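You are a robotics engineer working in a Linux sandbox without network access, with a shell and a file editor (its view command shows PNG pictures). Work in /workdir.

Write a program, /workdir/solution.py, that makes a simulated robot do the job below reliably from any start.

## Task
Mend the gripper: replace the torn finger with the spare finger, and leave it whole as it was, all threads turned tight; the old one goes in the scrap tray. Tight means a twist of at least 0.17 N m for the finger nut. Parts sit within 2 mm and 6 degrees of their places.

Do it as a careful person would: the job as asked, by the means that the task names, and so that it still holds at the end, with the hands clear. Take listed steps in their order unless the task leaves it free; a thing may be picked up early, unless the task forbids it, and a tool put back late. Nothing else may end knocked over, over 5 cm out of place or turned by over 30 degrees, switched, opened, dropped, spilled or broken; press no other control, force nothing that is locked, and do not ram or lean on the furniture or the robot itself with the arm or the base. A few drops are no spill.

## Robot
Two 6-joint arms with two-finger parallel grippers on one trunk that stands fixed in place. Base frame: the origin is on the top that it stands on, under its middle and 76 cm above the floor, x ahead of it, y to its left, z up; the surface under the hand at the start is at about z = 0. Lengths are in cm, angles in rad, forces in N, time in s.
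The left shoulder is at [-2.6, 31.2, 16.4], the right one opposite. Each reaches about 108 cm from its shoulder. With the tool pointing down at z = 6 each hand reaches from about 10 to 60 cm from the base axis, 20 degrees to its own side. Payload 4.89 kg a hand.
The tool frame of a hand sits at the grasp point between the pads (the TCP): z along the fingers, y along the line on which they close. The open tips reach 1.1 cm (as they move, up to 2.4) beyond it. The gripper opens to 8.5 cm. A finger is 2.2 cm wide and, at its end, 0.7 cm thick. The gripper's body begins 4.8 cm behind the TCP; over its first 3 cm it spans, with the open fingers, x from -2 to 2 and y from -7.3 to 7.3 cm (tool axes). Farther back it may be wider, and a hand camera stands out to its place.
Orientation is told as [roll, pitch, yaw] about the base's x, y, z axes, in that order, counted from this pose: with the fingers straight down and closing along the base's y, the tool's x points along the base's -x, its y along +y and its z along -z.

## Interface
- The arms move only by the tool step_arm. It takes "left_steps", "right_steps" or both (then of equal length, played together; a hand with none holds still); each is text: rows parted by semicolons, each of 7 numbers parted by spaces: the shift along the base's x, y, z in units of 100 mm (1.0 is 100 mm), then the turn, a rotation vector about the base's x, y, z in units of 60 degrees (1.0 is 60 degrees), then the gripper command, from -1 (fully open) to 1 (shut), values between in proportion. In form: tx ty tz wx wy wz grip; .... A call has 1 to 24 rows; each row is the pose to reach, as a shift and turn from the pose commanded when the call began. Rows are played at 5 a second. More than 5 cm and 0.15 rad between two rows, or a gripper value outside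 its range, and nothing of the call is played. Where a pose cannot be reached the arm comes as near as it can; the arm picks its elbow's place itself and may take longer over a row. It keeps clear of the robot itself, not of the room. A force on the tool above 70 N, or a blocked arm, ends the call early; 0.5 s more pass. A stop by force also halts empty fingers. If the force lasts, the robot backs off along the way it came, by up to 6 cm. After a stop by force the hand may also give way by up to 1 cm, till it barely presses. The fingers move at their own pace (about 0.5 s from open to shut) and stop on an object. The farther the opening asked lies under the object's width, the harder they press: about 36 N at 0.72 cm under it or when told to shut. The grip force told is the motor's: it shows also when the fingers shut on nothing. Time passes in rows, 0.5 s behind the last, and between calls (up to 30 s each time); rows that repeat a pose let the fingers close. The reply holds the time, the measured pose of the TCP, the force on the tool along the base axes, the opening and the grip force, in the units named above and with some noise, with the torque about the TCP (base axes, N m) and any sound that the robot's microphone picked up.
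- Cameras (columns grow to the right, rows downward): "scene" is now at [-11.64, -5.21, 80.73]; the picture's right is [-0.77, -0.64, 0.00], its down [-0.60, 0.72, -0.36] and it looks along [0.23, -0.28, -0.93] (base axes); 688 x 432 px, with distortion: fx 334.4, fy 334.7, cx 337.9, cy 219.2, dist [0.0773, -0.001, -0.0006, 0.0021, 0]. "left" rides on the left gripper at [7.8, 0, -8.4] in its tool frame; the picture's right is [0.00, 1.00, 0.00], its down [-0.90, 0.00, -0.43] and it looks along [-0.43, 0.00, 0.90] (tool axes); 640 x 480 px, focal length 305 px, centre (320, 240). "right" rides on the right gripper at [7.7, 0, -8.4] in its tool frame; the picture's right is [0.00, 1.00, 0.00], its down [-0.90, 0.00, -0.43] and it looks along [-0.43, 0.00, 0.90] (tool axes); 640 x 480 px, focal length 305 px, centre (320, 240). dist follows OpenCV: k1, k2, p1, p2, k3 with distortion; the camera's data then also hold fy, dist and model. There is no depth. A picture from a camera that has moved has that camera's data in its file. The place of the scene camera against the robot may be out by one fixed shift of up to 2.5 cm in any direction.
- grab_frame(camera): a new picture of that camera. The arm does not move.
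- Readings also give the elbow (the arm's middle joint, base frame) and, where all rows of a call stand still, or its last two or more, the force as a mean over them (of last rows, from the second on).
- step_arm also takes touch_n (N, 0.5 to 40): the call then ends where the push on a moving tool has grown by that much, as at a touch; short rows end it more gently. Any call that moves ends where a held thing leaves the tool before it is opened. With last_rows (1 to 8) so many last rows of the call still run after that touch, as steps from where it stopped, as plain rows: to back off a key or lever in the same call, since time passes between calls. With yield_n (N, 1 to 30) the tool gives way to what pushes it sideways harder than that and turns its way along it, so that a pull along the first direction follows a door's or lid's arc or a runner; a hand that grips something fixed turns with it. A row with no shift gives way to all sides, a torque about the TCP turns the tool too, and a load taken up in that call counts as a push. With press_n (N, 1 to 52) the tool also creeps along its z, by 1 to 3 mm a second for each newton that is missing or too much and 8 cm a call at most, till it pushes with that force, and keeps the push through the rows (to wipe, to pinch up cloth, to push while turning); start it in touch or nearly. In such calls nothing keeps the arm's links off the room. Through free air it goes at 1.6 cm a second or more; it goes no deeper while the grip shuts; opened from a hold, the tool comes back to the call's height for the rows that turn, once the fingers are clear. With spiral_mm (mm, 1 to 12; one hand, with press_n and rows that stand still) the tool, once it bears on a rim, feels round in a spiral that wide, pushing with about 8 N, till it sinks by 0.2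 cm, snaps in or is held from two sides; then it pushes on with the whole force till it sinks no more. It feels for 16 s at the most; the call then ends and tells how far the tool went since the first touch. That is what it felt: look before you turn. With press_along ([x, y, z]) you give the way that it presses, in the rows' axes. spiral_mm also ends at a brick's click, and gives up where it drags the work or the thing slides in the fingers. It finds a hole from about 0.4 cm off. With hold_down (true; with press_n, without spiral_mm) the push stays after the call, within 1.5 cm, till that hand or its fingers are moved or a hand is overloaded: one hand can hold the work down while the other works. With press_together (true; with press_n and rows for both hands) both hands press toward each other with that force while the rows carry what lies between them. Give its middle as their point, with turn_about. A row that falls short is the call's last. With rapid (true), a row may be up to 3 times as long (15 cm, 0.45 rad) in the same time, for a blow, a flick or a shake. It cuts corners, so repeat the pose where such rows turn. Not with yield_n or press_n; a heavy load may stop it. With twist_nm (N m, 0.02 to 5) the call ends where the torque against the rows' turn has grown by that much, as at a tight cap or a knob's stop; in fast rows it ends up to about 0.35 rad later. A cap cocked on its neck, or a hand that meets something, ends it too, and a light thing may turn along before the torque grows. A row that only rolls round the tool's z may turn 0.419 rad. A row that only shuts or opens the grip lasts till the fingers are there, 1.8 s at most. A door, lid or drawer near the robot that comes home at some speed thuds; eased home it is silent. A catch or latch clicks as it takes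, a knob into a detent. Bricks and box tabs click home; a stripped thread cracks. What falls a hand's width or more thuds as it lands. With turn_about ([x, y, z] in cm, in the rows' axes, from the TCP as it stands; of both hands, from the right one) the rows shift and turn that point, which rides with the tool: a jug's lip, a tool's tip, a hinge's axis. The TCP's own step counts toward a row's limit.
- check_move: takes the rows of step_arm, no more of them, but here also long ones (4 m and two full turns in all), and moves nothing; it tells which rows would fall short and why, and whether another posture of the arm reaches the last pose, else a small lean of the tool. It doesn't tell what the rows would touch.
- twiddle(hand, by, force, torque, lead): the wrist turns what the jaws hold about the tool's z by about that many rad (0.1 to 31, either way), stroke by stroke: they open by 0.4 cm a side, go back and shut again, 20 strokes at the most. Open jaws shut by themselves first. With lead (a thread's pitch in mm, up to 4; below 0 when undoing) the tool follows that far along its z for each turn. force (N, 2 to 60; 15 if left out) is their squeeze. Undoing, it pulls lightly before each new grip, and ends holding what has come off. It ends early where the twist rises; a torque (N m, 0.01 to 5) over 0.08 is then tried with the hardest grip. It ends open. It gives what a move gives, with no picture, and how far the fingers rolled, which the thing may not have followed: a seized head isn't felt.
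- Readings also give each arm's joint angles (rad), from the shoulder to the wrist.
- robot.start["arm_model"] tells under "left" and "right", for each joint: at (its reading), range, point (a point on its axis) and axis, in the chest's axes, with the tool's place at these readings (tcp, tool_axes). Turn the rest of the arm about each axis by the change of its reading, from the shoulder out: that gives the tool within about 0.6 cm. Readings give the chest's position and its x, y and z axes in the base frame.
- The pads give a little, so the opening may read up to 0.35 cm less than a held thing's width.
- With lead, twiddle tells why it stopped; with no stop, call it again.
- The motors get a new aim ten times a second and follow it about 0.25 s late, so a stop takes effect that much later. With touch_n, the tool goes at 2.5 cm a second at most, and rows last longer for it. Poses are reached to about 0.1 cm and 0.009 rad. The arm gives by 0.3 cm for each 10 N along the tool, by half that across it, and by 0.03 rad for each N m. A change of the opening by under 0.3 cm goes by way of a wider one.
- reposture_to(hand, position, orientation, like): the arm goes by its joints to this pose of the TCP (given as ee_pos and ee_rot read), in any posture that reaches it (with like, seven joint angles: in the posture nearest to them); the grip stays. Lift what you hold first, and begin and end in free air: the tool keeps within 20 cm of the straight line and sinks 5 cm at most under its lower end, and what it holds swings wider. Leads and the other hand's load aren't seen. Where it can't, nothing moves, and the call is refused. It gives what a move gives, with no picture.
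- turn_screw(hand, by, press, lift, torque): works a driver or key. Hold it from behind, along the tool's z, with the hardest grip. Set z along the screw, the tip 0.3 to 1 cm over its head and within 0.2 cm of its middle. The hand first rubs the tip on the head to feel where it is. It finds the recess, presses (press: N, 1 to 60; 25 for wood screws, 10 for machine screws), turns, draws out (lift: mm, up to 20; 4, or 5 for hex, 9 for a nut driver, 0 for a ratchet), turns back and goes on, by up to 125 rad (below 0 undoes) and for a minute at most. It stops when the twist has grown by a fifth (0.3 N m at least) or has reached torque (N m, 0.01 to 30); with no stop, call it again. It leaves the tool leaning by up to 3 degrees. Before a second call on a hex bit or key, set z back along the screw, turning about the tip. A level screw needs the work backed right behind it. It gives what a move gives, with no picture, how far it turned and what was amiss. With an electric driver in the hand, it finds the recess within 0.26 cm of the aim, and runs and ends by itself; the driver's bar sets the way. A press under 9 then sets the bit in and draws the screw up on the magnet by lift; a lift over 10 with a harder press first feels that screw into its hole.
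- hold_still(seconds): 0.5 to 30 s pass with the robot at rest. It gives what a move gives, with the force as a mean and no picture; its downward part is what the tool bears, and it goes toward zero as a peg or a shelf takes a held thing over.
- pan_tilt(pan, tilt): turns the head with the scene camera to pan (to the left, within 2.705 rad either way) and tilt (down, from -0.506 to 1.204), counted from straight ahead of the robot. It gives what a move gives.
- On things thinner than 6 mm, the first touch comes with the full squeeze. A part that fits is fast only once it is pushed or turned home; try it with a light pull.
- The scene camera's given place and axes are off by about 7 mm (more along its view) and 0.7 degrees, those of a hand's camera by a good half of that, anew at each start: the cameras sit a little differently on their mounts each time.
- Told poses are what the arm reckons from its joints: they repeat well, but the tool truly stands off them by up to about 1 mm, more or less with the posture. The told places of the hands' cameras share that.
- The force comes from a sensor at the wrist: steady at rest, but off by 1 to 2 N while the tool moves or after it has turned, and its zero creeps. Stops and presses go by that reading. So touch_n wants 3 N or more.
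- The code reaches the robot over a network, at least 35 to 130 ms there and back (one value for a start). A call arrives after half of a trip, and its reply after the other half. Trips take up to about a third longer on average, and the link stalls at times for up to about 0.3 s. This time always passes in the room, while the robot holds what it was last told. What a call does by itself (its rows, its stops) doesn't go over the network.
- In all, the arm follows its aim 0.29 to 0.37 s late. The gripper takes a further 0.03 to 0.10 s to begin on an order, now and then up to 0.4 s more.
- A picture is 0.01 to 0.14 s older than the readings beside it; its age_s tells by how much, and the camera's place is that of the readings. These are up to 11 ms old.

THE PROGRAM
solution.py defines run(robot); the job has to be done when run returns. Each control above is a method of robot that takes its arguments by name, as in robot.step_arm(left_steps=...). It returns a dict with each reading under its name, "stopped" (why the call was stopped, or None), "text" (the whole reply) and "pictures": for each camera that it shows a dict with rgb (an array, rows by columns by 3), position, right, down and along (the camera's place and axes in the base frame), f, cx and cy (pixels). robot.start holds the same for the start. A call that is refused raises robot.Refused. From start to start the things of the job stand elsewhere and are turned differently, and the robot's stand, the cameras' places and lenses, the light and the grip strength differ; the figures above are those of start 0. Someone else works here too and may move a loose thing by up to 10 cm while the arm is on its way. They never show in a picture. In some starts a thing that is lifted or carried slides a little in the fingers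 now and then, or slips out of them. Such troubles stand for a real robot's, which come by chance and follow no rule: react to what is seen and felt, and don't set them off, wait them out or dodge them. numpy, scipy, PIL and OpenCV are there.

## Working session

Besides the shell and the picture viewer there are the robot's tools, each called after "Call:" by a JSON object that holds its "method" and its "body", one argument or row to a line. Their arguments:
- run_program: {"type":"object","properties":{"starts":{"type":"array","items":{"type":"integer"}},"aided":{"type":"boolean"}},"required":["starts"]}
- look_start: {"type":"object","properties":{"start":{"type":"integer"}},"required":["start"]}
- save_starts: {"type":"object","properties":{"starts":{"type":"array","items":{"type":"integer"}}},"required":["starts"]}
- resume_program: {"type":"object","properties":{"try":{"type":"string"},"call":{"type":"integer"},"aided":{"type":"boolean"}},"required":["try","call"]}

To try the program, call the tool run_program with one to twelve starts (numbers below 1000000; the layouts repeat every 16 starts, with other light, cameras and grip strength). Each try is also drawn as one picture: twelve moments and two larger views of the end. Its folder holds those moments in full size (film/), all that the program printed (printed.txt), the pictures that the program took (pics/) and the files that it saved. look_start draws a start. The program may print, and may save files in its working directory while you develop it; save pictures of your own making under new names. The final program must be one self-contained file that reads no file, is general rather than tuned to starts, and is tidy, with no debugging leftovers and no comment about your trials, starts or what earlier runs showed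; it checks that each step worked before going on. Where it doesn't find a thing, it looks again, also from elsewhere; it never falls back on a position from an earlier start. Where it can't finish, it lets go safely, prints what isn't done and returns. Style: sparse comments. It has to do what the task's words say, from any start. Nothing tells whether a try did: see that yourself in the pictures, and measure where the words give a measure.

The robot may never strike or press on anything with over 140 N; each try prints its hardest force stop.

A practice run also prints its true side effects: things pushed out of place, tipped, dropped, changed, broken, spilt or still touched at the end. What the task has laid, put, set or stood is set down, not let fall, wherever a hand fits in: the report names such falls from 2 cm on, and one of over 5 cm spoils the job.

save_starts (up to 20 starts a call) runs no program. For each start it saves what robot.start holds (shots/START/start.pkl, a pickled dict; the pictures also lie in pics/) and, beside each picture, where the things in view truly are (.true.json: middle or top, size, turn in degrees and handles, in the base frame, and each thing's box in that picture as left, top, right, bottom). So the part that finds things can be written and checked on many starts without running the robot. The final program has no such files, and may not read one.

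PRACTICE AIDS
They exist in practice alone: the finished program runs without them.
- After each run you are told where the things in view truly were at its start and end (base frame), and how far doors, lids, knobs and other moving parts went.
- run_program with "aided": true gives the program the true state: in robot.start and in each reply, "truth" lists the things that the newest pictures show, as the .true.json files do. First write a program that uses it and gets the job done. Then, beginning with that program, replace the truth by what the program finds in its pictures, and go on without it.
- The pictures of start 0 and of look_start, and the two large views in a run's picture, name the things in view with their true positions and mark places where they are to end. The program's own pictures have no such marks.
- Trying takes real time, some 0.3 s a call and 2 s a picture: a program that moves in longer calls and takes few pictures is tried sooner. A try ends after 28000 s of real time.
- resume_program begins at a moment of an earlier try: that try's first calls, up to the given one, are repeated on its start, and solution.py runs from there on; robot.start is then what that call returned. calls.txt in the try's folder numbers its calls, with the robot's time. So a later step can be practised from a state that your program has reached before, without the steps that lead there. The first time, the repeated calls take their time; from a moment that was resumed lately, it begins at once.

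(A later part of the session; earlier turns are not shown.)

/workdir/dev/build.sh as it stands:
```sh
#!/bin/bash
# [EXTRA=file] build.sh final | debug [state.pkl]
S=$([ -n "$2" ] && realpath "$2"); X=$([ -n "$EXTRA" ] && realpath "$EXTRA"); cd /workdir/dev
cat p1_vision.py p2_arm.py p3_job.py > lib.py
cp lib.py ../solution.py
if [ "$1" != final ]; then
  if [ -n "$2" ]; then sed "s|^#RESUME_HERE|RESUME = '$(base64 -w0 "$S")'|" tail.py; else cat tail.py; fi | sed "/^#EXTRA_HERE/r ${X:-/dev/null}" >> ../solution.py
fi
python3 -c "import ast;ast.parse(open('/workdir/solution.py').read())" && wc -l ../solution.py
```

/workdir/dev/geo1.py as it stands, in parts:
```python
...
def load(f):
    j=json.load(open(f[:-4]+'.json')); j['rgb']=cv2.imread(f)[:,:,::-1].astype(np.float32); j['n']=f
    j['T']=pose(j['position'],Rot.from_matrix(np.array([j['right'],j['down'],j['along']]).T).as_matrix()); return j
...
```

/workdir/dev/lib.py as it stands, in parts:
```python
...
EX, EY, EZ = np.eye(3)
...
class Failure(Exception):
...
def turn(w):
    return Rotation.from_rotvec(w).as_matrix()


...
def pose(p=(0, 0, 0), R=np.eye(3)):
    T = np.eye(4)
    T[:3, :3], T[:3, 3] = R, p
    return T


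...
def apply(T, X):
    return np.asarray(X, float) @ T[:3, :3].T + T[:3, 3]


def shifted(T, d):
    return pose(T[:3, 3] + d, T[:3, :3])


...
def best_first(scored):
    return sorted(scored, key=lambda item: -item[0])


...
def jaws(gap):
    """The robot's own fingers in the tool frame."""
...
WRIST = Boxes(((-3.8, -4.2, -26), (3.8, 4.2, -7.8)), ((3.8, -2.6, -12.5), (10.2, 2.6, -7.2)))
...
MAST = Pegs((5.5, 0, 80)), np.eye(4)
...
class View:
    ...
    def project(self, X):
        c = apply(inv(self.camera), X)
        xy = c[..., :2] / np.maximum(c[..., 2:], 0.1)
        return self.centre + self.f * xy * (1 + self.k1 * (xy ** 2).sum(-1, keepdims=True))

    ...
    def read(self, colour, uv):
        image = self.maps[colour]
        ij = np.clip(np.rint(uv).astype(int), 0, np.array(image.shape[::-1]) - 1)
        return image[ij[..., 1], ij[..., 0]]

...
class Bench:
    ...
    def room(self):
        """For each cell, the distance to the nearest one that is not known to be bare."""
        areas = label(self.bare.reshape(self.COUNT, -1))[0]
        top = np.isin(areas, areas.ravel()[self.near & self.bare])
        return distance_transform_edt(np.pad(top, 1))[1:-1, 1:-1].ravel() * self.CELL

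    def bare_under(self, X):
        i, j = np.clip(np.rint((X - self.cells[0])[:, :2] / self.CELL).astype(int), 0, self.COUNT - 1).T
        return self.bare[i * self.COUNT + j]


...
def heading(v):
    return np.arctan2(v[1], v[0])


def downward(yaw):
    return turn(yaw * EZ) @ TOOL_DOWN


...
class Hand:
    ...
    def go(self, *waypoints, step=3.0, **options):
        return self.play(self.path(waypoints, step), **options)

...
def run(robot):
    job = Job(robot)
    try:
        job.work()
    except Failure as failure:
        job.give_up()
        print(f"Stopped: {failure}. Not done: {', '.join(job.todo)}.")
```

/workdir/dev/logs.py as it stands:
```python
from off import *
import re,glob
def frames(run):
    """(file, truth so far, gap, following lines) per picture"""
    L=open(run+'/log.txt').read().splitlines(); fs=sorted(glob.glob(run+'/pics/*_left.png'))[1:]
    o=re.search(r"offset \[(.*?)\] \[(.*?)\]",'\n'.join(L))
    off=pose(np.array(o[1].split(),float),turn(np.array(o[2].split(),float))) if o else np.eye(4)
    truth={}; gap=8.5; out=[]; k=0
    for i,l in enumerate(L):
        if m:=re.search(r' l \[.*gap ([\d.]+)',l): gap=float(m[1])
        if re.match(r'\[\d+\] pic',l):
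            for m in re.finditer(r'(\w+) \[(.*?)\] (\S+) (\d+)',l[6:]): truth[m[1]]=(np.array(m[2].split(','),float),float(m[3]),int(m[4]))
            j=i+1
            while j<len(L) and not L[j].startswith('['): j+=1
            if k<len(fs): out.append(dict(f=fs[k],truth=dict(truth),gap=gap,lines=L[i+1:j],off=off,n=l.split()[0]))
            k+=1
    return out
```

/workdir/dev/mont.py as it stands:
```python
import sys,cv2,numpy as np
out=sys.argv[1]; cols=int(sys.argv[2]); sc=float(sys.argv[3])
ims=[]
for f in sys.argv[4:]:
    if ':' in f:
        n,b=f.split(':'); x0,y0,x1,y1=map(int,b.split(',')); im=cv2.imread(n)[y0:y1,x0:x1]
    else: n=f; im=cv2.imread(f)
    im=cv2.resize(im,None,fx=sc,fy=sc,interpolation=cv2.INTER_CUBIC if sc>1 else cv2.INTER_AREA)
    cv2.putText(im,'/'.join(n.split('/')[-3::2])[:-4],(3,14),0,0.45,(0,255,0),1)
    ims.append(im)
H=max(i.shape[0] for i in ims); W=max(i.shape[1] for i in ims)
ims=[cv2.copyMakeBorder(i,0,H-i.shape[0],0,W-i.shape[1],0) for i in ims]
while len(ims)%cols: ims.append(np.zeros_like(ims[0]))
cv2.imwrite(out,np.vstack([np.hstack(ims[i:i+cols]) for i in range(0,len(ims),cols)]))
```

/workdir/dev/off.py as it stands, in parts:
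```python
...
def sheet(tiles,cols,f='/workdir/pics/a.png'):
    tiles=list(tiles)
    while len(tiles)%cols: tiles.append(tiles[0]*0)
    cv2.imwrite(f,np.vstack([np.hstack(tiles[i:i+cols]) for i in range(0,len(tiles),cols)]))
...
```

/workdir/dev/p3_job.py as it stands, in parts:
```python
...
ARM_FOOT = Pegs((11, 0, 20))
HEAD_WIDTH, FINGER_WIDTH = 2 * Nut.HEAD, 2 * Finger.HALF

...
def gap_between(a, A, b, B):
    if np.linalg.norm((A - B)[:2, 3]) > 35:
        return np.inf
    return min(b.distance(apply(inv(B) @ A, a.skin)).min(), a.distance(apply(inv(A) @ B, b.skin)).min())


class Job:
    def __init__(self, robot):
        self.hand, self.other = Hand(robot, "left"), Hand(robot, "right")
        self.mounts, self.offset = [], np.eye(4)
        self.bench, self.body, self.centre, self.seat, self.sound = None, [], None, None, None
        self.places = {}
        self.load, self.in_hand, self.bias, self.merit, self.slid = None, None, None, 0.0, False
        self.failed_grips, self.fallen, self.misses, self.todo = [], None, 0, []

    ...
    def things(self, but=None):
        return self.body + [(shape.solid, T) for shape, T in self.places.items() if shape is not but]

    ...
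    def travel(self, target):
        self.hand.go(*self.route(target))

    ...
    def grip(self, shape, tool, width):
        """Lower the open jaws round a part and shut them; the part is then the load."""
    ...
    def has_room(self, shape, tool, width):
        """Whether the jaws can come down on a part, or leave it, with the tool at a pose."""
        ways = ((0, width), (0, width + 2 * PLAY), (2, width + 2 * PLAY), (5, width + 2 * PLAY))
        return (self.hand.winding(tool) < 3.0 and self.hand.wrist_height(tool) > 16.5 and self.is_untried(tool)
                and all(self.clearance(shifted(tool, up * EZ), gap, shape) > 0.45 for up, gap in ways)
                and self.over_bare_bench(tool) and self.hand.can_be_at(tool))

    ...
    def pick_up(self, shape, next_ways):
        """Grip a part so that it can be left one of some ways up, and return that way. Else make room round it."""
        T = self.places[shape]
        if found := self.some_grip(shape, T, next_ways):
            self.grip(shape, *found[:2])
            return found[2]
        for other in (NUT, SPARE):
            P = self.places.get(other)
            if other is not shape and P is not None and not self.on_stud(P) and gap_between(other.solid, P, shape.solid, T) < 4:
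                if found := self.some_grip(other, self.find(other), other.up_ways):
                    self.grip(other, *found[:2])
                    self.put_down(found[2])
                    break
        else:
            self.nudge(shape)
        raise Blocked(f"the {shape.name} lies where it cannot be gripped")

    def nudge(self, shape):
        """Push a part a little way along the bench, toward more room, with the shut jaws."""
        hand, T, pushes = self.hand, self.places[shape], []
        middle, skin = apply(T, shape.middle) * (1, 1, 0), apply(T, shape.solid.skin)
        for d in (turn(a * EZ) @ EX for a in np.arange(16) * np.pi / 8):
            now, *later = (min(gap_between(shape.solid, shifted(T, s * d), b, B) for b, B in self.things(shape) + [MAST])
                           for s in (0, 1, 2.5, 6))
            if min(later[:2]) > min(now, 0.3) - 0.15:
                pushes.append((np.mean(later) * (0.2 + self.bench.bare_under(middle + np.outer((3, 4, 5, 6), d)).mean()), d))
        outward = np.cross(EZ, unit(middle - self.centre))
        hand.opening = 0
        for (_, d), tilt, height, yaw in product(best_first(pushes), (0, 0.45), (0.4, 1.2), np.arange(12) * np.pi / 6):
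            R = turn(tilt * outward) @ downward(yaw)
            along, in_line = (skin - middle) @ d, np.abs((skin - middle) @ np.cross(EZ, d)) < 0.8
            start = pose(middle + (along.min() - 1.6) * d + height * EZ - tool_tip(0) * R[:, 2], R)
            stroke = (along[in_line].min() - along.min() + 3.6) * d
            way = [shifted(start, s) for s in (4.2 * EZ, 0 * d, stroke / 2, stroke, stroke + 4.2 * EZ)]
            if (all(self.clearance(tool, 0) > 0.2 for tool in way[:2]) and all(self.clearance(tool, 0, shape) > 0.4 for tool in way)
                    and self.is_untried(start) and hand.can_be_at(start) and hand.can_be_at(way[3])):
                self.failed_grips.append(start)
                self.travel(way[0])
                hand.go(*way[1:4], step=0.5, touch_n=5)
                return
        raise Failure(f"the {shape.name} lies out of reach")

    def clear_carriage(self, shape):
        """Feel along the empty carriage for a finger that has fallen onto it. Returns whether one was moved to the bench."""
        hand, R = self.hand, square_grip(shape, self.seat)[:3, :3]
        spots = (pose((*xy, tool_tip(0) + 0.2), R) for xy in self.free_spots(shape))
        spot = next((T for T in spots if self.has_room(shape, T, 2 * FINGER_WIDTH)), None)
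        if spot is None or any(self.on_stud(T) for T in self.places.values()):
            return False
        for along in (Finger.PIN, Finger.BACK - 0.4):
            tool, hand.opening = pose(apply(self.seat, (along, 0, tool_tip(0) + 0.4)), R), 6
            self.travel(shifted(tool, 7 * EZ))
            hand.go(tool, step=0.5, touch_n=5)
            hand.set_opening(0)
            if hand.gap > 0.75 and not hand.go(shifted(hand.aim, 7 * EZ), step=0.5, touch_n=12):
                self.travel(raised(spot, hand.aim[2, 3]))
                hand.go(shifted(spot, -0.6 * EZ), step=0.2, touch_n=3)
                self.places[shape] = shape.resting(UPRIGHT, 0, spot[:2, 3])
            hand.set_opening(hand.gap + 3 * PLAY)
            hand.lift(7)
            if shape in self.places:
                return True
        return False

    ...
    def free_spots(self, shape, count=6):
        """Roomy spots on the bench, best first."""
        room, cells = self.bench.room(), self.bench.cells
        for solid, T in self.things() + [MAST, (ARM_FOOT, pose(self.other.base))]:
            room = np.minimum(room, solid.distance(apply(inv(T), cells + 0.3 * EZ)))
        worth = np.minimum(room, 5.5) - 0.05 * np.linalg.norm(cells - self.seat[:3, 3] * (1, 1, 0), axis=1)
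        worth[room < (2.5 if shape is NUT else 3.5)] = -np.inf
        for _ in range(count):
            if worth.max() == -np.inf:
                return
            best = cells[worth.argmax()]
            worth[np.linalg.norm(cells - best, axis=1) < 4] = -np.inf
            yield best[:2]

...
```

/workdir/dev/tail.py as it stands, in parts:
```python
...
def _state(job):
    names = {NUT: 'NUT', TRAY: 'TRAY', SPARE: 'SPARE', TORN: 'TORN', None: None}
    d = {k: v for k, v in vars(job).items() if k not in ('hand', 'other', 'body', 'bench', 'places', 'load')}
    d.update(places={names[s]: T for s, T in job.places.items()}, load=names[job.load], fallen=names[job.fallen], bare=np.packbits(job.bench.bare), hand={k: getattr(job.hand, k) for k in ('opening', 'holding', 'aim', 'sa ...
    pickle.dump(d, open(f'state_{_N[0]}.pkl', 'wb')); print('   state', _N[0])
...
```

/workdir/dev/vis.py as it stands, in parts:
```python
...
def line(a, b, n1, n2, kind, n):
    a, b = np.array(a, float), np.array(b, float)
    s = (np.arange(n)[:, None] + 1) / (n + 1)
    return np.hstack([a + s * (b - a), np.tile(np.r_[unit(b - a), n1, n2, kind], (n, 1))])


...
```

```bash
cd /workdir/dev; python3 - <<'EOF'
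from logs import *
import subprocess
fr=frames('/workdir/runs/027_start308')
fs=[f['f'] for f in fr if f['n'] in ('[67]','[68]','[69]','[81]','[85]','[88]','[127]')]
print([(f['n'],f['f'][-12:]) for f in fr if 60<int(f['n'][1:-1])<130])
subprocess.run(['python3','mont.py','/workdir/pics/a.png','3','0.66']+fs[:6])
EOF
```

```text
[('[61]', '071_left.png'), ('[64]', '074_left.png'), ('[67]', '078_left.png'), ('[71]', '082_left.png'), ('[74]', '085_left.png'), ('[81]', '093_left.png'), ('[85]', '097_left.png'), ('[88]', '100_left.png'), ('[120]', '133_left.png'), ('[127]', '141_left.png')]
```

View /workdir/pics/a.png

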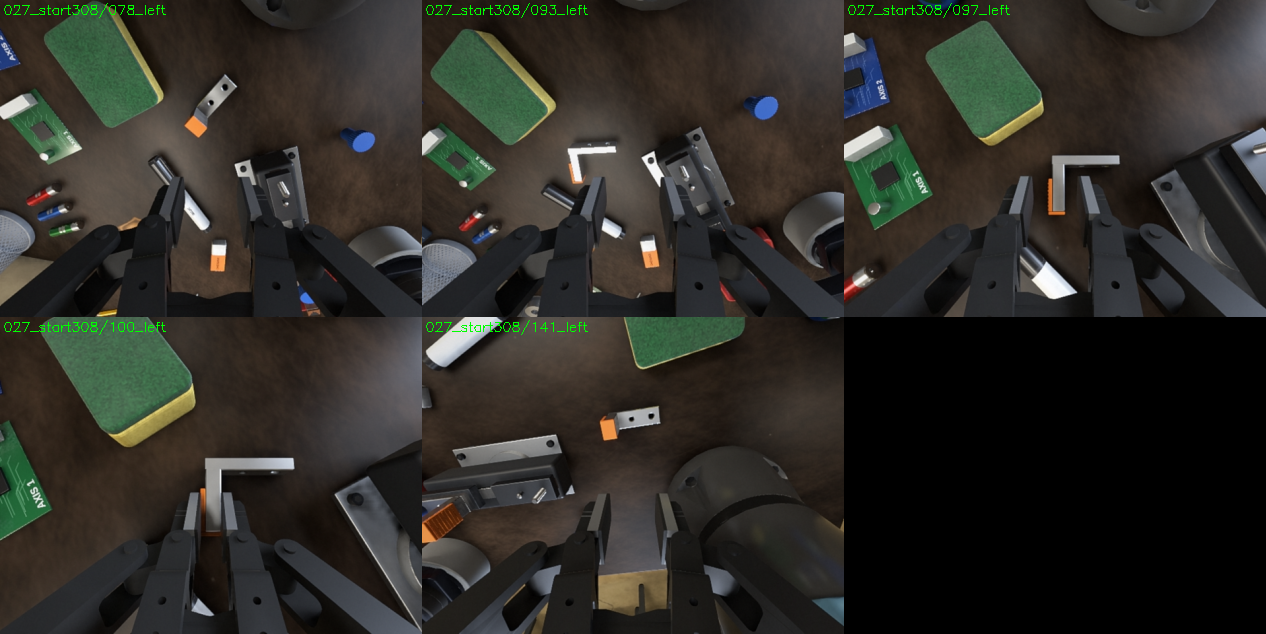

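```bash
cd /workdir/dev; python3 - <<'EOF'
from logs import *
fr=frames('/workdir/runs/027_start308')
tiles=[]
for f in fr:
    if f['n'] in ('[67]','[81]','[85]','[88]','[120]','[127]'):
        v=load(f['f'],f['gap'],f['off'])
        im=np.ascontiguousarray(v.rgb[:,:,::-1].astype(np.uint8))
        for c,yaw,col in (((26,-20,.9),-78,(0,255,0)),((29.3,-18.9,.8),-69,(0,0,255))):
            d=turn(np.radians(yaw)*EZ)@EX*6
            a,b=v.project(np.array([c+d,c-d])).astype(int)
            cv2.line(im,tuple(a.tolist()),tuple(b.tolist()),col,2)
        cv2.putText(im,f['n'],(5,25),0,0.8,(0,255,255),2)
        tiles.append(cv2.resize(im,None,fx=.6,fy=.6))
sheet(tiles,3)
EOF
```

```text
(no output)
```

View /workdir/pics/a.png

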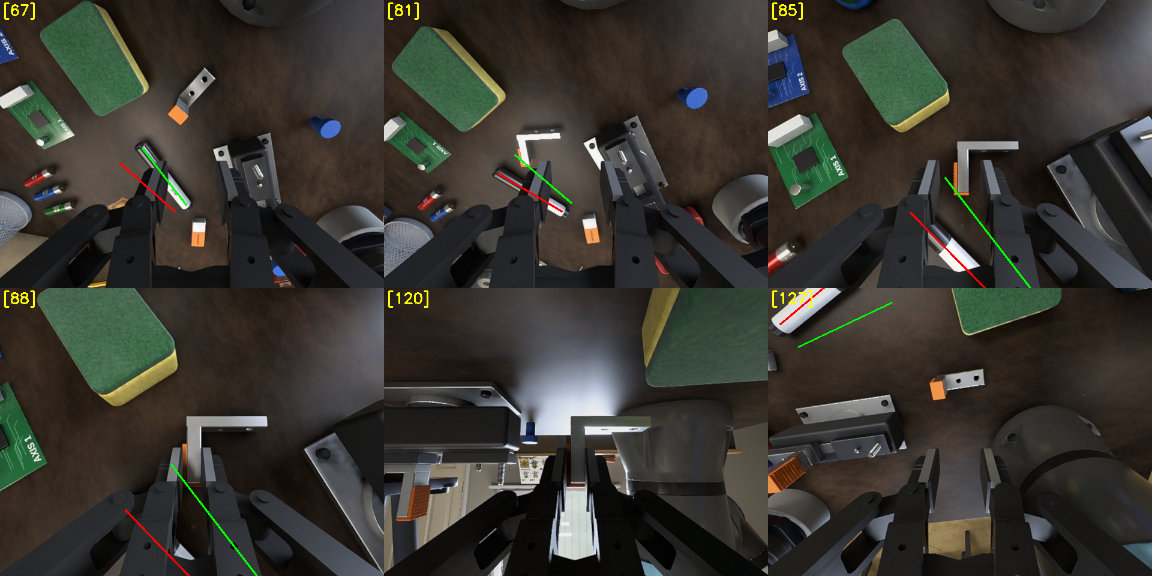

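```bash
cd /workdir/dev; python3 - <<'EOF'
def sub(f, a, b):
    s = open(f).read(); assert s.count(a) == 1, (f, a, s.count(a)); open(f, 'w').write(s.replace(a, b))
J = 'p3_job.py'
s = open(J).read()
a = s.index('    def nudge(self, shape):'); b = s.index('    def clear_carriage(self, shape):')
s = s[:a] + '''    def drag(self, shape):
        """Press the shut jaws lightly on a part and draw it along the bench toward more room."""
        hand, T, options = self.hand, self.places[shape], []
        middle, skin = apply(T, shape.middle) * (1, 1, 0), apply(T, shape.solid.skin)

        def room_toward(d):
            gaps = [min(gap_between(shape.solid, shifted(T, s * d), b, B) for b, B in self.things(shape) + self.posts)
                    for s in (1, 2.5, 5)]
            return np.minimum(gaps, 4).sum() + 8 * self.bench.bare_under(middle + np.outer(np.arange(3, 9), d)).mean()

        stroke = 4.5 * max(COMPASS, key=room_toward)
        leans = [np.zeros(3)] + [tilt * axis for tilt, axis in product((0.45, 0.8), COMPASS[::2])]
        for point, tilt, facing in product({grip[0] for grip in shape.grips}, leans, COMPASS):
            point, R = apply(T, point), turn(tilt) @ downward(heading(facing))
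            point[2] = skin[np.linalg.norm((skin - point)[:, :2], axis=1) < 1.2, 2].max()
            tips = jaws(0).skin @ R.T
            tool = pose(point - tips[tips[:, 2] < tips[:, 2].min() + 0.2].mean(0), R)
            gap = min(gap_between(a, tool, b, B) for a, (b, B) in product((jaws(0), WRIST), self.posts))
            options += [(min(gap, 1) - np.linalg.norm(tilt), tool)] * (gap > -3)
        for _, tool in best_first(options):
            if self.has_room(shape, tool, 0) and self.has_room(shape, shifted(tool, stroke), 0):
                self.failed_grips.append(tool)
                hand.opening = 0
                self.travel(shifted(tool, 4.2 * EZ))
                hand.go(shifted(tool, -0.8 * EZ), step=0.3, touch_n=3)
                hand.go(shifted(hand.aim, stroke), step=0.3, press_n=4, press_along=[0, 0, -1])
                return
        raise Failure(f"the {shape.name} lies out of reach")

''' + s[b:]
s = s.replace('self.nudge(shape)', 'self.drag(shape)')
open(J, 'w').write(s)
sub(J, "self.things() + [MAST, (ARM_FOOT, pose(self.other.base))]:", "self.things() + self.posts:")
sub(J, "        self.mounts, self.offset = [], np.eye(4)\n", "        self.posts = [MAST, (ARM_FOOT, pose(self.other.base))]\n        self.mounts, self.offset = [], np.eye(4)\n")
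sub(J, "HEAD_WIDTH, FINGER_WIDTH =", "COMPASS = [turn(a * EZ) @ EX for a in np.arange(16) * np.pi / 8]\nHEAD_WIDTH, FINGER_WIDTH =")
sub('tail.py', "'nudge'", "'drag'")
sub('tail.py', "'body', 'bench', 'places', 'load')}", "'body', 'bench', 'places', 'load', 'posts')}")
EOF
cd /workdir; sed -n 44,68p runs/027_start305/log.txt | cut -c1-170; ls runs/027_start305/*.pkl runs/024_start205/*.pkl runs/024_start212/*.pkl | xargs -n1 basename | tr '\n' ' '; dev/build.sh debug runs/027_start305/state_127.pkl
```

```text
   spot_in_hand (0.6s): [-0.188 -0.     3.759] pitch -2.3 merit 1.22 guess [-0.188 -0.     3.759] pitch -2.3
   check_load (0.7s): False in hand [0.041 0.01  3.445] pitch 0.3 -> [ 13.977 -17.109  11.565] yaw -99.5 lean 0.9
== put_down
== set_down
[39] 252.3 step l [5.47, -21.95, 6.89] [-0.003, 0.005, 1.178] gap 2.28 F [0.0, 0.4, -0.5] M [-0.05, -0.03, 0.0]  
[40] pic nut [5.5, -22.0, 5.0] 71.0 1
   spot_in_hand (0.6s): [-0.188 -0.     3.759] pitch -2.3 merit 1.16 guess [-0.188 -0.     3.759] pitch -2.3
   check_load (0.7s): False in hand [0.041 0.01  3.445] pitch 0.3 -> [  5.448 -22.004   3.446] yaw -112.4 lean 0.0
[41] 255.2 step l [5.47, -21.97, 4.67] [-0.003, 0.005, 1.178] gap 2.28 F [0.6, -0.3, 0.3] M [0.04, 0.08, 0.01] 3  
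[42] 258.0 step l [5.47, -21.95, 3.5] [-0.003, 0.005, 1.178] gap 2.28 F [-0.3, -0.1, 0.4] M [0.0, -0.05, -0.01] 3 stopped in row 11 (left hand): TOUCH 
[43] 259.9 step l [5.47, -21.95, 3.5] [-0.003, 0.005, 1.178] gap 3.88 F [-0.41, -0.07, 0.06] M [-0.01, -0.07, 0.0]  
[44] 261.4 step l [5.46, -21.91, 7.5] [-0.003, 0.005, 1.178] gap 3.88 F [0.2, -0.4, -0.5] M [0.05, 0.01, -0.03]  
== scrap_torn_finger
   state 44
== grip torn finger
[46] 263.8 step l [14.0, -12.8, 15.14] [0.002, -0.002, 1.572] gap 3.4 F [-0.2, -0.5, -0.7] M [0.08, -0.02, -0.03]  
[47] 266.7 step l [14.0, -12.83, 11.0] [0.002, 0.0, 1.572] gap 3.4 F [-0.2, -0.2, 0.7] M [0.02, -0.03, 0.0] 5  
[48] 268.6 step l [14.0, -12.83, 11.01] [0.002, 0.0, 1.581] gap 1.8 F [-0.1, -0.22, 0.45] M [0.02, -0.06, 0.01]  
[49] pic nut [5.5, -22.0, 1.6] 71.0 0
   spot_in_hand (0.0s): [ 4.197 -0.001  4.564] pitch 0.6 merit 0.67 guess [4.32  0.    4.377] pitch 0.0
[50] 271.1 step l [13.99, -12.84, 14.04] [0.002, 0.0, 1.581] gap 0.0 F [-0.5, -0.4, 0.1] M [0.06, -0.09, 0.0]  
!! scrap_torn_finger: Slipped the part slipped out of the fingers
== recover
[52] 272.7 step l [14.0, -12.78, 18.22] [0.002, 0.0, 1.581] gap 3.48 F [-0.5, -0.1, 0.0] M [0.0, -0.07, -0.02]  
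== scrap_torn_finger
state_127.pkl state_139.pkl state_22.pkl state_2481.pkl state_259.pkl state_41.pkl state_4709.pkl state_50.pkl state_61.pkl state_93.pkl state_106.pkl state_22.pkl state_46.pkl state_66.pkl state_80.pkl state_94.pkl state_127.pkl state_1470.pkl state_1567.pkl state_164.pkl state_22.pkl state_2442.pkl state_3717.pkl state_44.pkl state_52.pkl state_72.pkl state_86.pkl 1737 ../solution.py
```

Call:
{"method": "resume_program", "body": {
  "try": "027_start305",
  "call": 127,
  "aided": true
}}

```text
start 305: the program ran to its end; ended at 369 s after 138 calls; force stops 0; side effects: none; picture: runs/028_start305/film.png
truly, at the start (base frame, cm): gripper finger middle [14.0, -6.9, 9.0], turned 90.0 degrees; spare finger middle [12.9, -27.4, 2.4], turned 162.0 degrees; finger nut middle [14.0, -4.9, 9.0], turned -90.0 degrees; finger nut middle [14.0, -17.1, 9.0], turned -90.0 degrees; torn finger middle [14.0, -15.1, 9.0], turned -90.0 degrees; scrap top [12.8, 7.5, 0.4], turned -90.0 degrees; flux remover bottle trigger middle [29.0, -50.9, 18.0], turned to -0.0 degrees (shut 0.0, open 20.0); yellow jar lid middle [51.2, 0.6, 8.5], turned -90.0 degrees; washer jar middle [51.2, 0.6, 4.8], turned -90.0 degrees; parts bag middle [65.6, -9.8, 5.6]; parts carton middle [65.2, -3.4, 4.6], turned -124.0 degrees; coupler pack middle [58.3, -5.4, 2.0], turned -124.0 degrees; parts bag middle [69.3, -0.7, 4.2]; steel washer middle [51.1, 0.5, 1.5], turned -30.0 degrees; belt pack middle [64.1, 3.3, 2.0], turned -123.0 degrees; flux remover bottle middle [28.0, -48.0, 11.2], turned 110.0 degrees
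truly, at the end (base frame, cm): gripper finger middle [14.0, -6.9, 9.0], turned 90.0 degrees; spare finger middle [11.2, -31.6, 0.9], turned -101.0 degrees; finger nut middle [14.0, -4.9, 9.0], turned -90.0 degrees; finger nut middle [5.5, -22.0, 1.6], turned 71.0 degrees; torn finger middle [12.7, 7.4, 2.8], turned -90.0 degrees; scrap top [12.8, 7.5, 0.4], turned -90.0 degrees; sponge middle [27.0, -32.0, 1.6]; flux remover bottle middle [28.0, -48.0, 11.2], turned 110.0 degrees; marker pen middle [26.0, -15.0, 0.9], turned -78.0 degrees; circuit board middle [39.0, -29.0, 0.7], turned -84.0 degrees; circuit board middle [39.0, -40.0, 0.7], turned -94.0 degrees; aa battery middle [44.3, -21.2, 0.7], turned 10.0 degrees; eraser middle [25.0, -2.0, 0.6], turned -110.0 degrees; aa battery middle [44.6, -18.2, 0.7], turned 5.0 degrees; aa battery middle [45.0, -14.8, 0.7], turned 0.0 degrees; scrap tray middle [12.8, 7.5, 1.4], turned -90.0 degrees
truly, parts that move: flux remover bottle trigger turns from 0 (shut) to 20 (open) degrees: -0 at the start, -0 to -0 on the way, -0 at the end; preheater dial turns from 0 (shut) to 180 (open) degrees: 0 at the start, 0 to 0 on the way, 0 at the end
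0 drops 265 calls
!! grip: Blocked there is no clear way for the arm
Traceback (most recent call last):
```

```bash
cd /workdir/runs/028_start305; grep -n -A14 "== drag" log.txt | grep -v "check:\|refit\|state\|spot_in_hand\|^[0-9]*.!! \(fit_sp\|fetch\|pick_up\|put_down\)" | cut -c1-190 | head -50; grep "pic spare" log.txt | cut -c1-70 | head
```

```text
154:== drag spare finger
155-Traceback (most recent call last):
156-  File "solution.py", line 1727, in run
157-    try: _run(_Robot(robot))
158-         ~~~~^^^^^^^^^^^^^^^
159-  File "solution.py", line 1628, in run
160-    job.work()
161-    ~~~~~~~~^^
162-  File "solution.py", line 1720, in _work
163-    job.insist(getattr(job, n)); job.todo.pop(0)
164-    ~~~~~~~~~~^^^^^^^^^^^^^^^^^
165-  File "solution.py", line 1587, in insist
166-    return step()
167-  File "solution.py", line 1663, in g
168-    try: r = f(*a, **k)
[130] pic spare [11.2, -31.6, 0.9] -101.0 90; nut [14.0, -4.9, 9.0] -9
```

```bash
cd /workdir/runs/028_start305; tail -12 log.txt | cut -c1-200
```

```text
    try: r = f(*a, **k)
             ~^^^^^^^^^
  File "solution.py", line 1233, in pick_up
    self.drag(shape)
    ~~~~~~~~~^^^^^^^
  File "solution.py", line 1663, in g
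    try: r = f(*a, **k)
             ~^^^^^^^^^
  File "solution.py", line 1254, in drag
    options += [(min(gap, 1) - np.linalg.norm(tilt), tool)] * (gap > -3)
               ~~~~~~~~~~~~~~~~~~~~~~~~~~~~~~~~~~~~~~~~~~~~~^~~~~~~~~~~~
TypeError: can't multiply sequence by non-int of type 'numpy.bool'
```

```bash
cd /workdir/dev; python3 - <<'EOF'
def sub(f, a, b):
    s = open(f).read(); assert s.count(a) == 1, (f, a, s.count(a)); open(f, 'w').write(s.replace(a, b))
sub('p3_job.py', '''            options += [(min(gap, 1) - np.linalg.norm(tilt), tool)] * (gap > -3)
''', '''            if gap > -3:
                options.append((min(gap, 1) - np.linalg.norm(tilt), tool))
''')
EOF
cd /workdir; dev/build.sh debug runs/027_start305/state_127.pkl
```

```text
1738 ../solution.py
```

Call:
{"method": "resume_program", "body": {
  "try": "027_start305",
  "call": 127,
  "aided": true
}}

```text
start 305: the program ran to its end; ended at 765 s after 487 calls; force stops 0; side effects: none; picture: runs/029_start305/film.png
truly, at the start (base frame, cm): gripper finger middle [14.0, -6.9, 9.0], turned 90.0 degrees; spare finger middle [12.9, -27.4, 2.4], turned 162.0 degrees; finger nut middle [14.0, -4.9, 9.0], turned -90.0 degrees; finger nut middle [14.0, -17.1, 9.0], turned -90.0 degrees; torn finger middle [14.0, -15.1, 9.0], turned -90.0 degrees; scrap top [12.8, 7.5, 0.4], turned -90.0 degrees; flux remover bottle trigger middle [29.0, -50.9, 18.0], turned to -0.0 degrees (shut 0.0, open 20.0); yellow jar lid middle [51.2, 0.6, 8.5], turned -90.0 degrees; washer jar middle [51.2, 0.6, 4.8], turned -90.0 degrees; parts bag middle [65.6, -9.8, 5.6]; parts carton middle [65.2, -3.4, 4.6], turned -124.0 degrees; coupler pack middle [58.3, -5.4, 2.0], turned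 -124.0 degrees; parts bag middle [69.3, -0.7, 4.2]; steel washer middle [51.1, 0.5, 1.5], turned -30.0 degrees; belt pack middle [64.1, 3.3, 2.0], turned -123.0 degrees; flux remover bottle middle [28.0, -48.0, 11.2], turned 110.0 degrees
truly, at the end (base frame, cm): gripper finger middle [14.0, -6.9, 9.0], turned 90.0 degrees; spare finger middle [14.0, -15.1, 9.0], turned -90.0 degrees; finger nut middle [14.0, -4.9, 9.0], turned -111.0 degrees; finger nut middle [14.0, -17.1, 9.0], turned 38.0 degrees; torn finger middle [12.7, 7.4, 2.8], turned -90.0 degrees; scrap top [12.8, 7.5, 0.4], turned -90.0 degrees; scrap tray middle [12.8, 7.5, 1.4], turned -90.0 degrees; eraser middle [25.0, -2.0, 0.6], turned -110.0 degrees; marker pen middle [26.0, -15.0, 0.9], turned -78.0 degrees; small screwdriver middle [36.3, 10.6, 0.7], turned -53.0 degrees; yellow jar lid middle [51.2, 0.6, 8.5], turned -90.0 degrees; washer jar middle [51.2, 0.6, 4.8], turned -90.0 degrees; aa battery middle [45.0, -14.8, 0.7], turned 0.0 degrees; sponge middle [27.0, -32.0, 1.6]; steel washer middle [51.1, 0.5, 1.5], turned -30.0 degrees
truly, parts that move: flux remover bottle trigger turns from 0 (shut) to 20 (open) degrees: -0 at the start, -0 to -0 on the way, -0 at the end; preheater dial turns from 0 (shut) to 180 (open) degrees: 0 at the start, 0 to 0 on the way, 0 at the end
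0 drops 614 calls
!! grip: Blocked there is no clear way for the arm
!! drag: Blocked the left arm stopped short (out of reach)
!! grip: Blocked the left arm stopped short (out of reach)
!! pick_up: Blocked the spare finger lies where it cannot be gripped
```

```bash
cd /workdir/runs/029_start305; grep -n -A40 "== drag" log.txt | grep -v "check:\|refit\|state\|spot_in_hand\|^[0-9]*.!! \(fit_sp\|fetch\|pick_up\|put_down\)" | cut -c1-190 | head -24; grep "pic spare" log.txt | cut -c1-70 | head
```

```text
154:== drag spare finger
156-[270] 374.8 step l [13.49, -30.04, 8.66] [-0.328, -0.313, -2.298] gap 0.0 F [-0.1, 0.7, 0.5] M [-0.08, -0.05, 0.04]  
157-[271] 378.7 step l [13.46, -29.92, 4.45] [-0.33, -0.313, -2.297] gap 0.0 F [0.4, -0.3, 1.3] M [-0.02, 0.05, -0.01] 3 stopped in row 16 (left hand): TOUCH 
158-[272] 382.8 step l [16.68, -26.86, 2.87] [-0.328, -0.313, -2.298] gap 0.0 F [-0.1, -0.2, -0.4] M [0.01, 0.03, -0.02] 4 [0, 0, -1]  
159-!! drag: Blocked the left arm stopped short (out of reach)
163-== recover
164-[274] 384.4 step l [16.64, -26.83, 7.03] [-0.328, -0.313, -2.298] gap 0.0 F [0.4, 0.1, -0.7] M [-0.02, 0.11, 0.01]  
165-== fit_spare
167-== find spare finger
171-!! travel: Blocked there is no clear way for the arm
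175-!! travel: Blocked there is no clear way for the arm
176-[282] 389.0 step l [14.34, -32.75, 15.02] [-0.004, 0.002, -0.375] gap 0.0 F [-0.4, -0.9, -0.9] M [0.1, -0.04, -0.02]  
177-[283] pic spare [11.5, -31.4, 0.9] -100.0 90
178-   spot_part (5.3s): spare finger 0.84 [ 11.484 -31.419   0.853] -99 90 | 0.84 [ 11.484 -31.419   0.853] -99 90 | 0.59 [ 23.946 -30.527   2.435] 98 0
179-== fetch spare finger
180-== pick_up spare finger
--
374:== drag spare finger
375-[471] 424.4 step l [14.1, -29.95, 8.51] [-0.423, -0.171, -1.929] gap 0.0 F [0.7, 1.3, 2.3] M [-0.2, -0.13, 0.13]  
376-[472] 428.2 step l [14.02, -29.97, 4.32] [-0.423, -0.171, -1.927] gap 0.0 F [0.5, 0.5, 1.1] M [-0.07, 0.06, 0.05] 3 stopped in row 17 (left hand): TOUCH 
377-[473] 432.4 step l [17.19, -26.86, 4.3] [-0.421, -0.173, -1.927] gap 0.0 F [-1.2, -1.2, 4.7] M [0.01, -0.02, 0.02] 4 [0, 0, -1]  
381-== recover
382-[475] 433.9 step l [17.21, -26.84, 8.36] [-0.421, -0.171, -1.927] gap 0.0 F [-0.5, 0.0, 0.0] M [0.02, -0.08, -0.02]  
383-== fit_spare
[130] pic spare [11.2, -31.6, 0.9] -101.0 90; nut [14.0, -4.9, 9.0] -9
[283] pic spare [11.5, -31.4, 0.9] -100.0 90
[484] pic spare [14.6, -28.7, 0.9] -99.0 90
[493] pic spare [14.6, -28.6, 0.9] -99.0 90
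[501] pic spare [4.0, -13.5, 5.8] 135.0 0
[508] pic spare [4.0, -13.5, 2.4] 135.0 0
[518] pic spare [14.0, -15.0, 12.2] -90.0 0
[528] pic spare [14.0, -15.0, 10.2] -90.0 0
[541] pic spare [14.0, -15.1, 9.2] -90.0 0
[545] pic spare [14.0, -15.1, 9.0] -90.0 0
```

```bash
cd /workdir; grep -n "^\[259\]" runs/024_start205/log.txt | cut -c1-60; grep "^259 \|^258 \|^260 " runs/024_start205/calls.txt; dev/build.sh debug runs/024_start205/state_259.pkl
```

```text
417:[259] pic spare [14.0, -15.1, 9.0] -90.0 0
258 685.8 s step_arm
259 685.9 s grab_frame
260 686.2 s check_move
1738 ../solution.py
```

```bash
cd /workdir; dev/build.sh final; python3 - <<'EOF'
import ast, re, collections
src = open('solution.py').read(); tree = ast.parse(src)
words = collections.Counter(re.findall(r'\w+', src))
for n in ast.walk(tree):
    names = []
    if isinstance(n, (ast.FunctionDef, ast.ClassDef)): names = [n.name]
    if isinstance(n, (ast.Import, ast.ImportFrom)): names = [a.asname or a.name for a in n.names]
    if isinstance(n, ast.Name) and isinstance(n.ctx, ast.Store): names = [n.id]
    if isinstance(n, ast.Attribute) and isinstance(n.ctx, ast.Store): names = [n.attr]
    for x in names:
        if words[x] < 2: print('unused', x, n.lineno)
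for f in ast.walk(tree):
    if isinstance(f, ast.FunctionDef):
        st = {n.id for n in ast.walk(f) if isinstance(n, ast.Name) and isinstance(n.ctx, ast.Store)} | {a.arg for a in f.args.args}
        ld = {n.id for n in ast.walk(f) if isinstance(n, ast.Name) and isinstance(n.ctx, ast.Load)}
        if st - ld - {'_', 'self'}: print('local', f.name, st - ld - {'_', 'self'})
L = src.splitlines()
print(len(L), [(w, sum(len(l) > w for l in L)) for w in (110, 120, 130)])
for i, l in enumerate(L):
    if len(l) > 120: print(i + 1, l)
EOF
```

```text
1632 ../solution.py
unused run 1626
local edges {'eye'}
1632 [(110, 71), (120, 21), (130, 2)]
218     leaning_ways = tuple(turn(2.4 * k * EZ) @ (np.sqrt(1 - z * z), 0, z) for k, z in enumerate(np.linspace(-0.98, 0.98, 70)))
278             E.append(edge_line(r * out + z0 * EZ, r * out + z1 * EZ, unit(out + fore), unit(out - fore), (BLUE, BLUE), 5))
288                              for c, along in ((np.array([6.05, 0, RIM]), 4.3 * EY), (np.array([-6.05, 0, RIM]), 4.3 * EY),
289                                               (np.array([0, 5.05, RIM]), 5.3 * EX), (np.array([0, -5.05, RIM]), 5.3 * EX))])
432         away = view.project(apply(T, self.points + 0.01 * (other - face * (face * other).sum(1, keepdims=True)))) - self.uv
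449                 weight[rows] *= 0.1 + view.read(colour, Q[rows, :-4, 1]) * (1 - 0.8 * view.read(colour, Q[rows, 4:, 1] + n[rows, 0]))
474         steel = np.clip(contrast(METAL, line.bright) / 0.35, -1, 1) - view.read(ORANGE, (uv - 3 * line.normal)[:, line.bright])
493     spread = np.concatenate([s for _, _, s in things] + [[0.2, 0.1], [0.5] * 3 + [0.01] * 3 if calibrate else [1e-6] * 6])
549                     (T,), share = fit([view], [(TRAY, TRAY.resting(UPRIGHT, yaw, np.array(xy)), FLAT)], (14, 8, 4, 2, 1.5))
583     found = [refit([view], shape, T, LEANING if leaning else FLAT) for score, T in best_first(found)[:25] if score > 0.3]
633         grids = [np.array(list(product(np.arange(-0.9, 1, 0.1), [0], z + np.arange(5) * 0.12))) for z in (-0.8, -0.2, 0.4, 1)]
878                     and min(apply(P @ grip, solid.skin)[:, 2].min() for P in (T, goal) for solid in (shut, WRIST)) > 0.2):
987             leaning = [refit(views, shape, T, LEANING) for view in views for _, T in near(self.spot(view, shape, point))]
997             score, T = refit([view], NUT, shifted(self.seat, (Finger.FOOT + ENGAGE / 2) * EZ), (0.05, 0.05, 0.5, *LEVEL))
1023         """Look from above some spots, each given as point, height and number of views. Returns whether a thing is there."""
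1068         return all(self.clearance(tool, gap) > margin for gap in {round(self.hand.gap), round(max(self.hand.opening, self.hand.gap))})
1075             hang = max(hang, *(-(apply(self.in_hand, self.load.solid.skin) @ T[2, :3]).min() for T in (hand.aim, target)))
1205         turns = [pose(T[:3, 3], self.seat[:3, :3] @ turn(-a * EZ)) for a in np.arange(8) * np.pi / 4] if shape is NUT else [T]
1227             if other is not shape and P is not None and not self.on_stud(P) and gap_between(other.solid, P, shape.solid, T) < 4:
1267         """Feel along the empty carriage for a finger that has fallen onto it. Returns whether one was moved to the bench."""
1421         if not any("come off" in hand.twiddle(by=-31, force=force, torque=0.5, lead=-1.0) for force in (20, 20, 40, 60, 60)):
```

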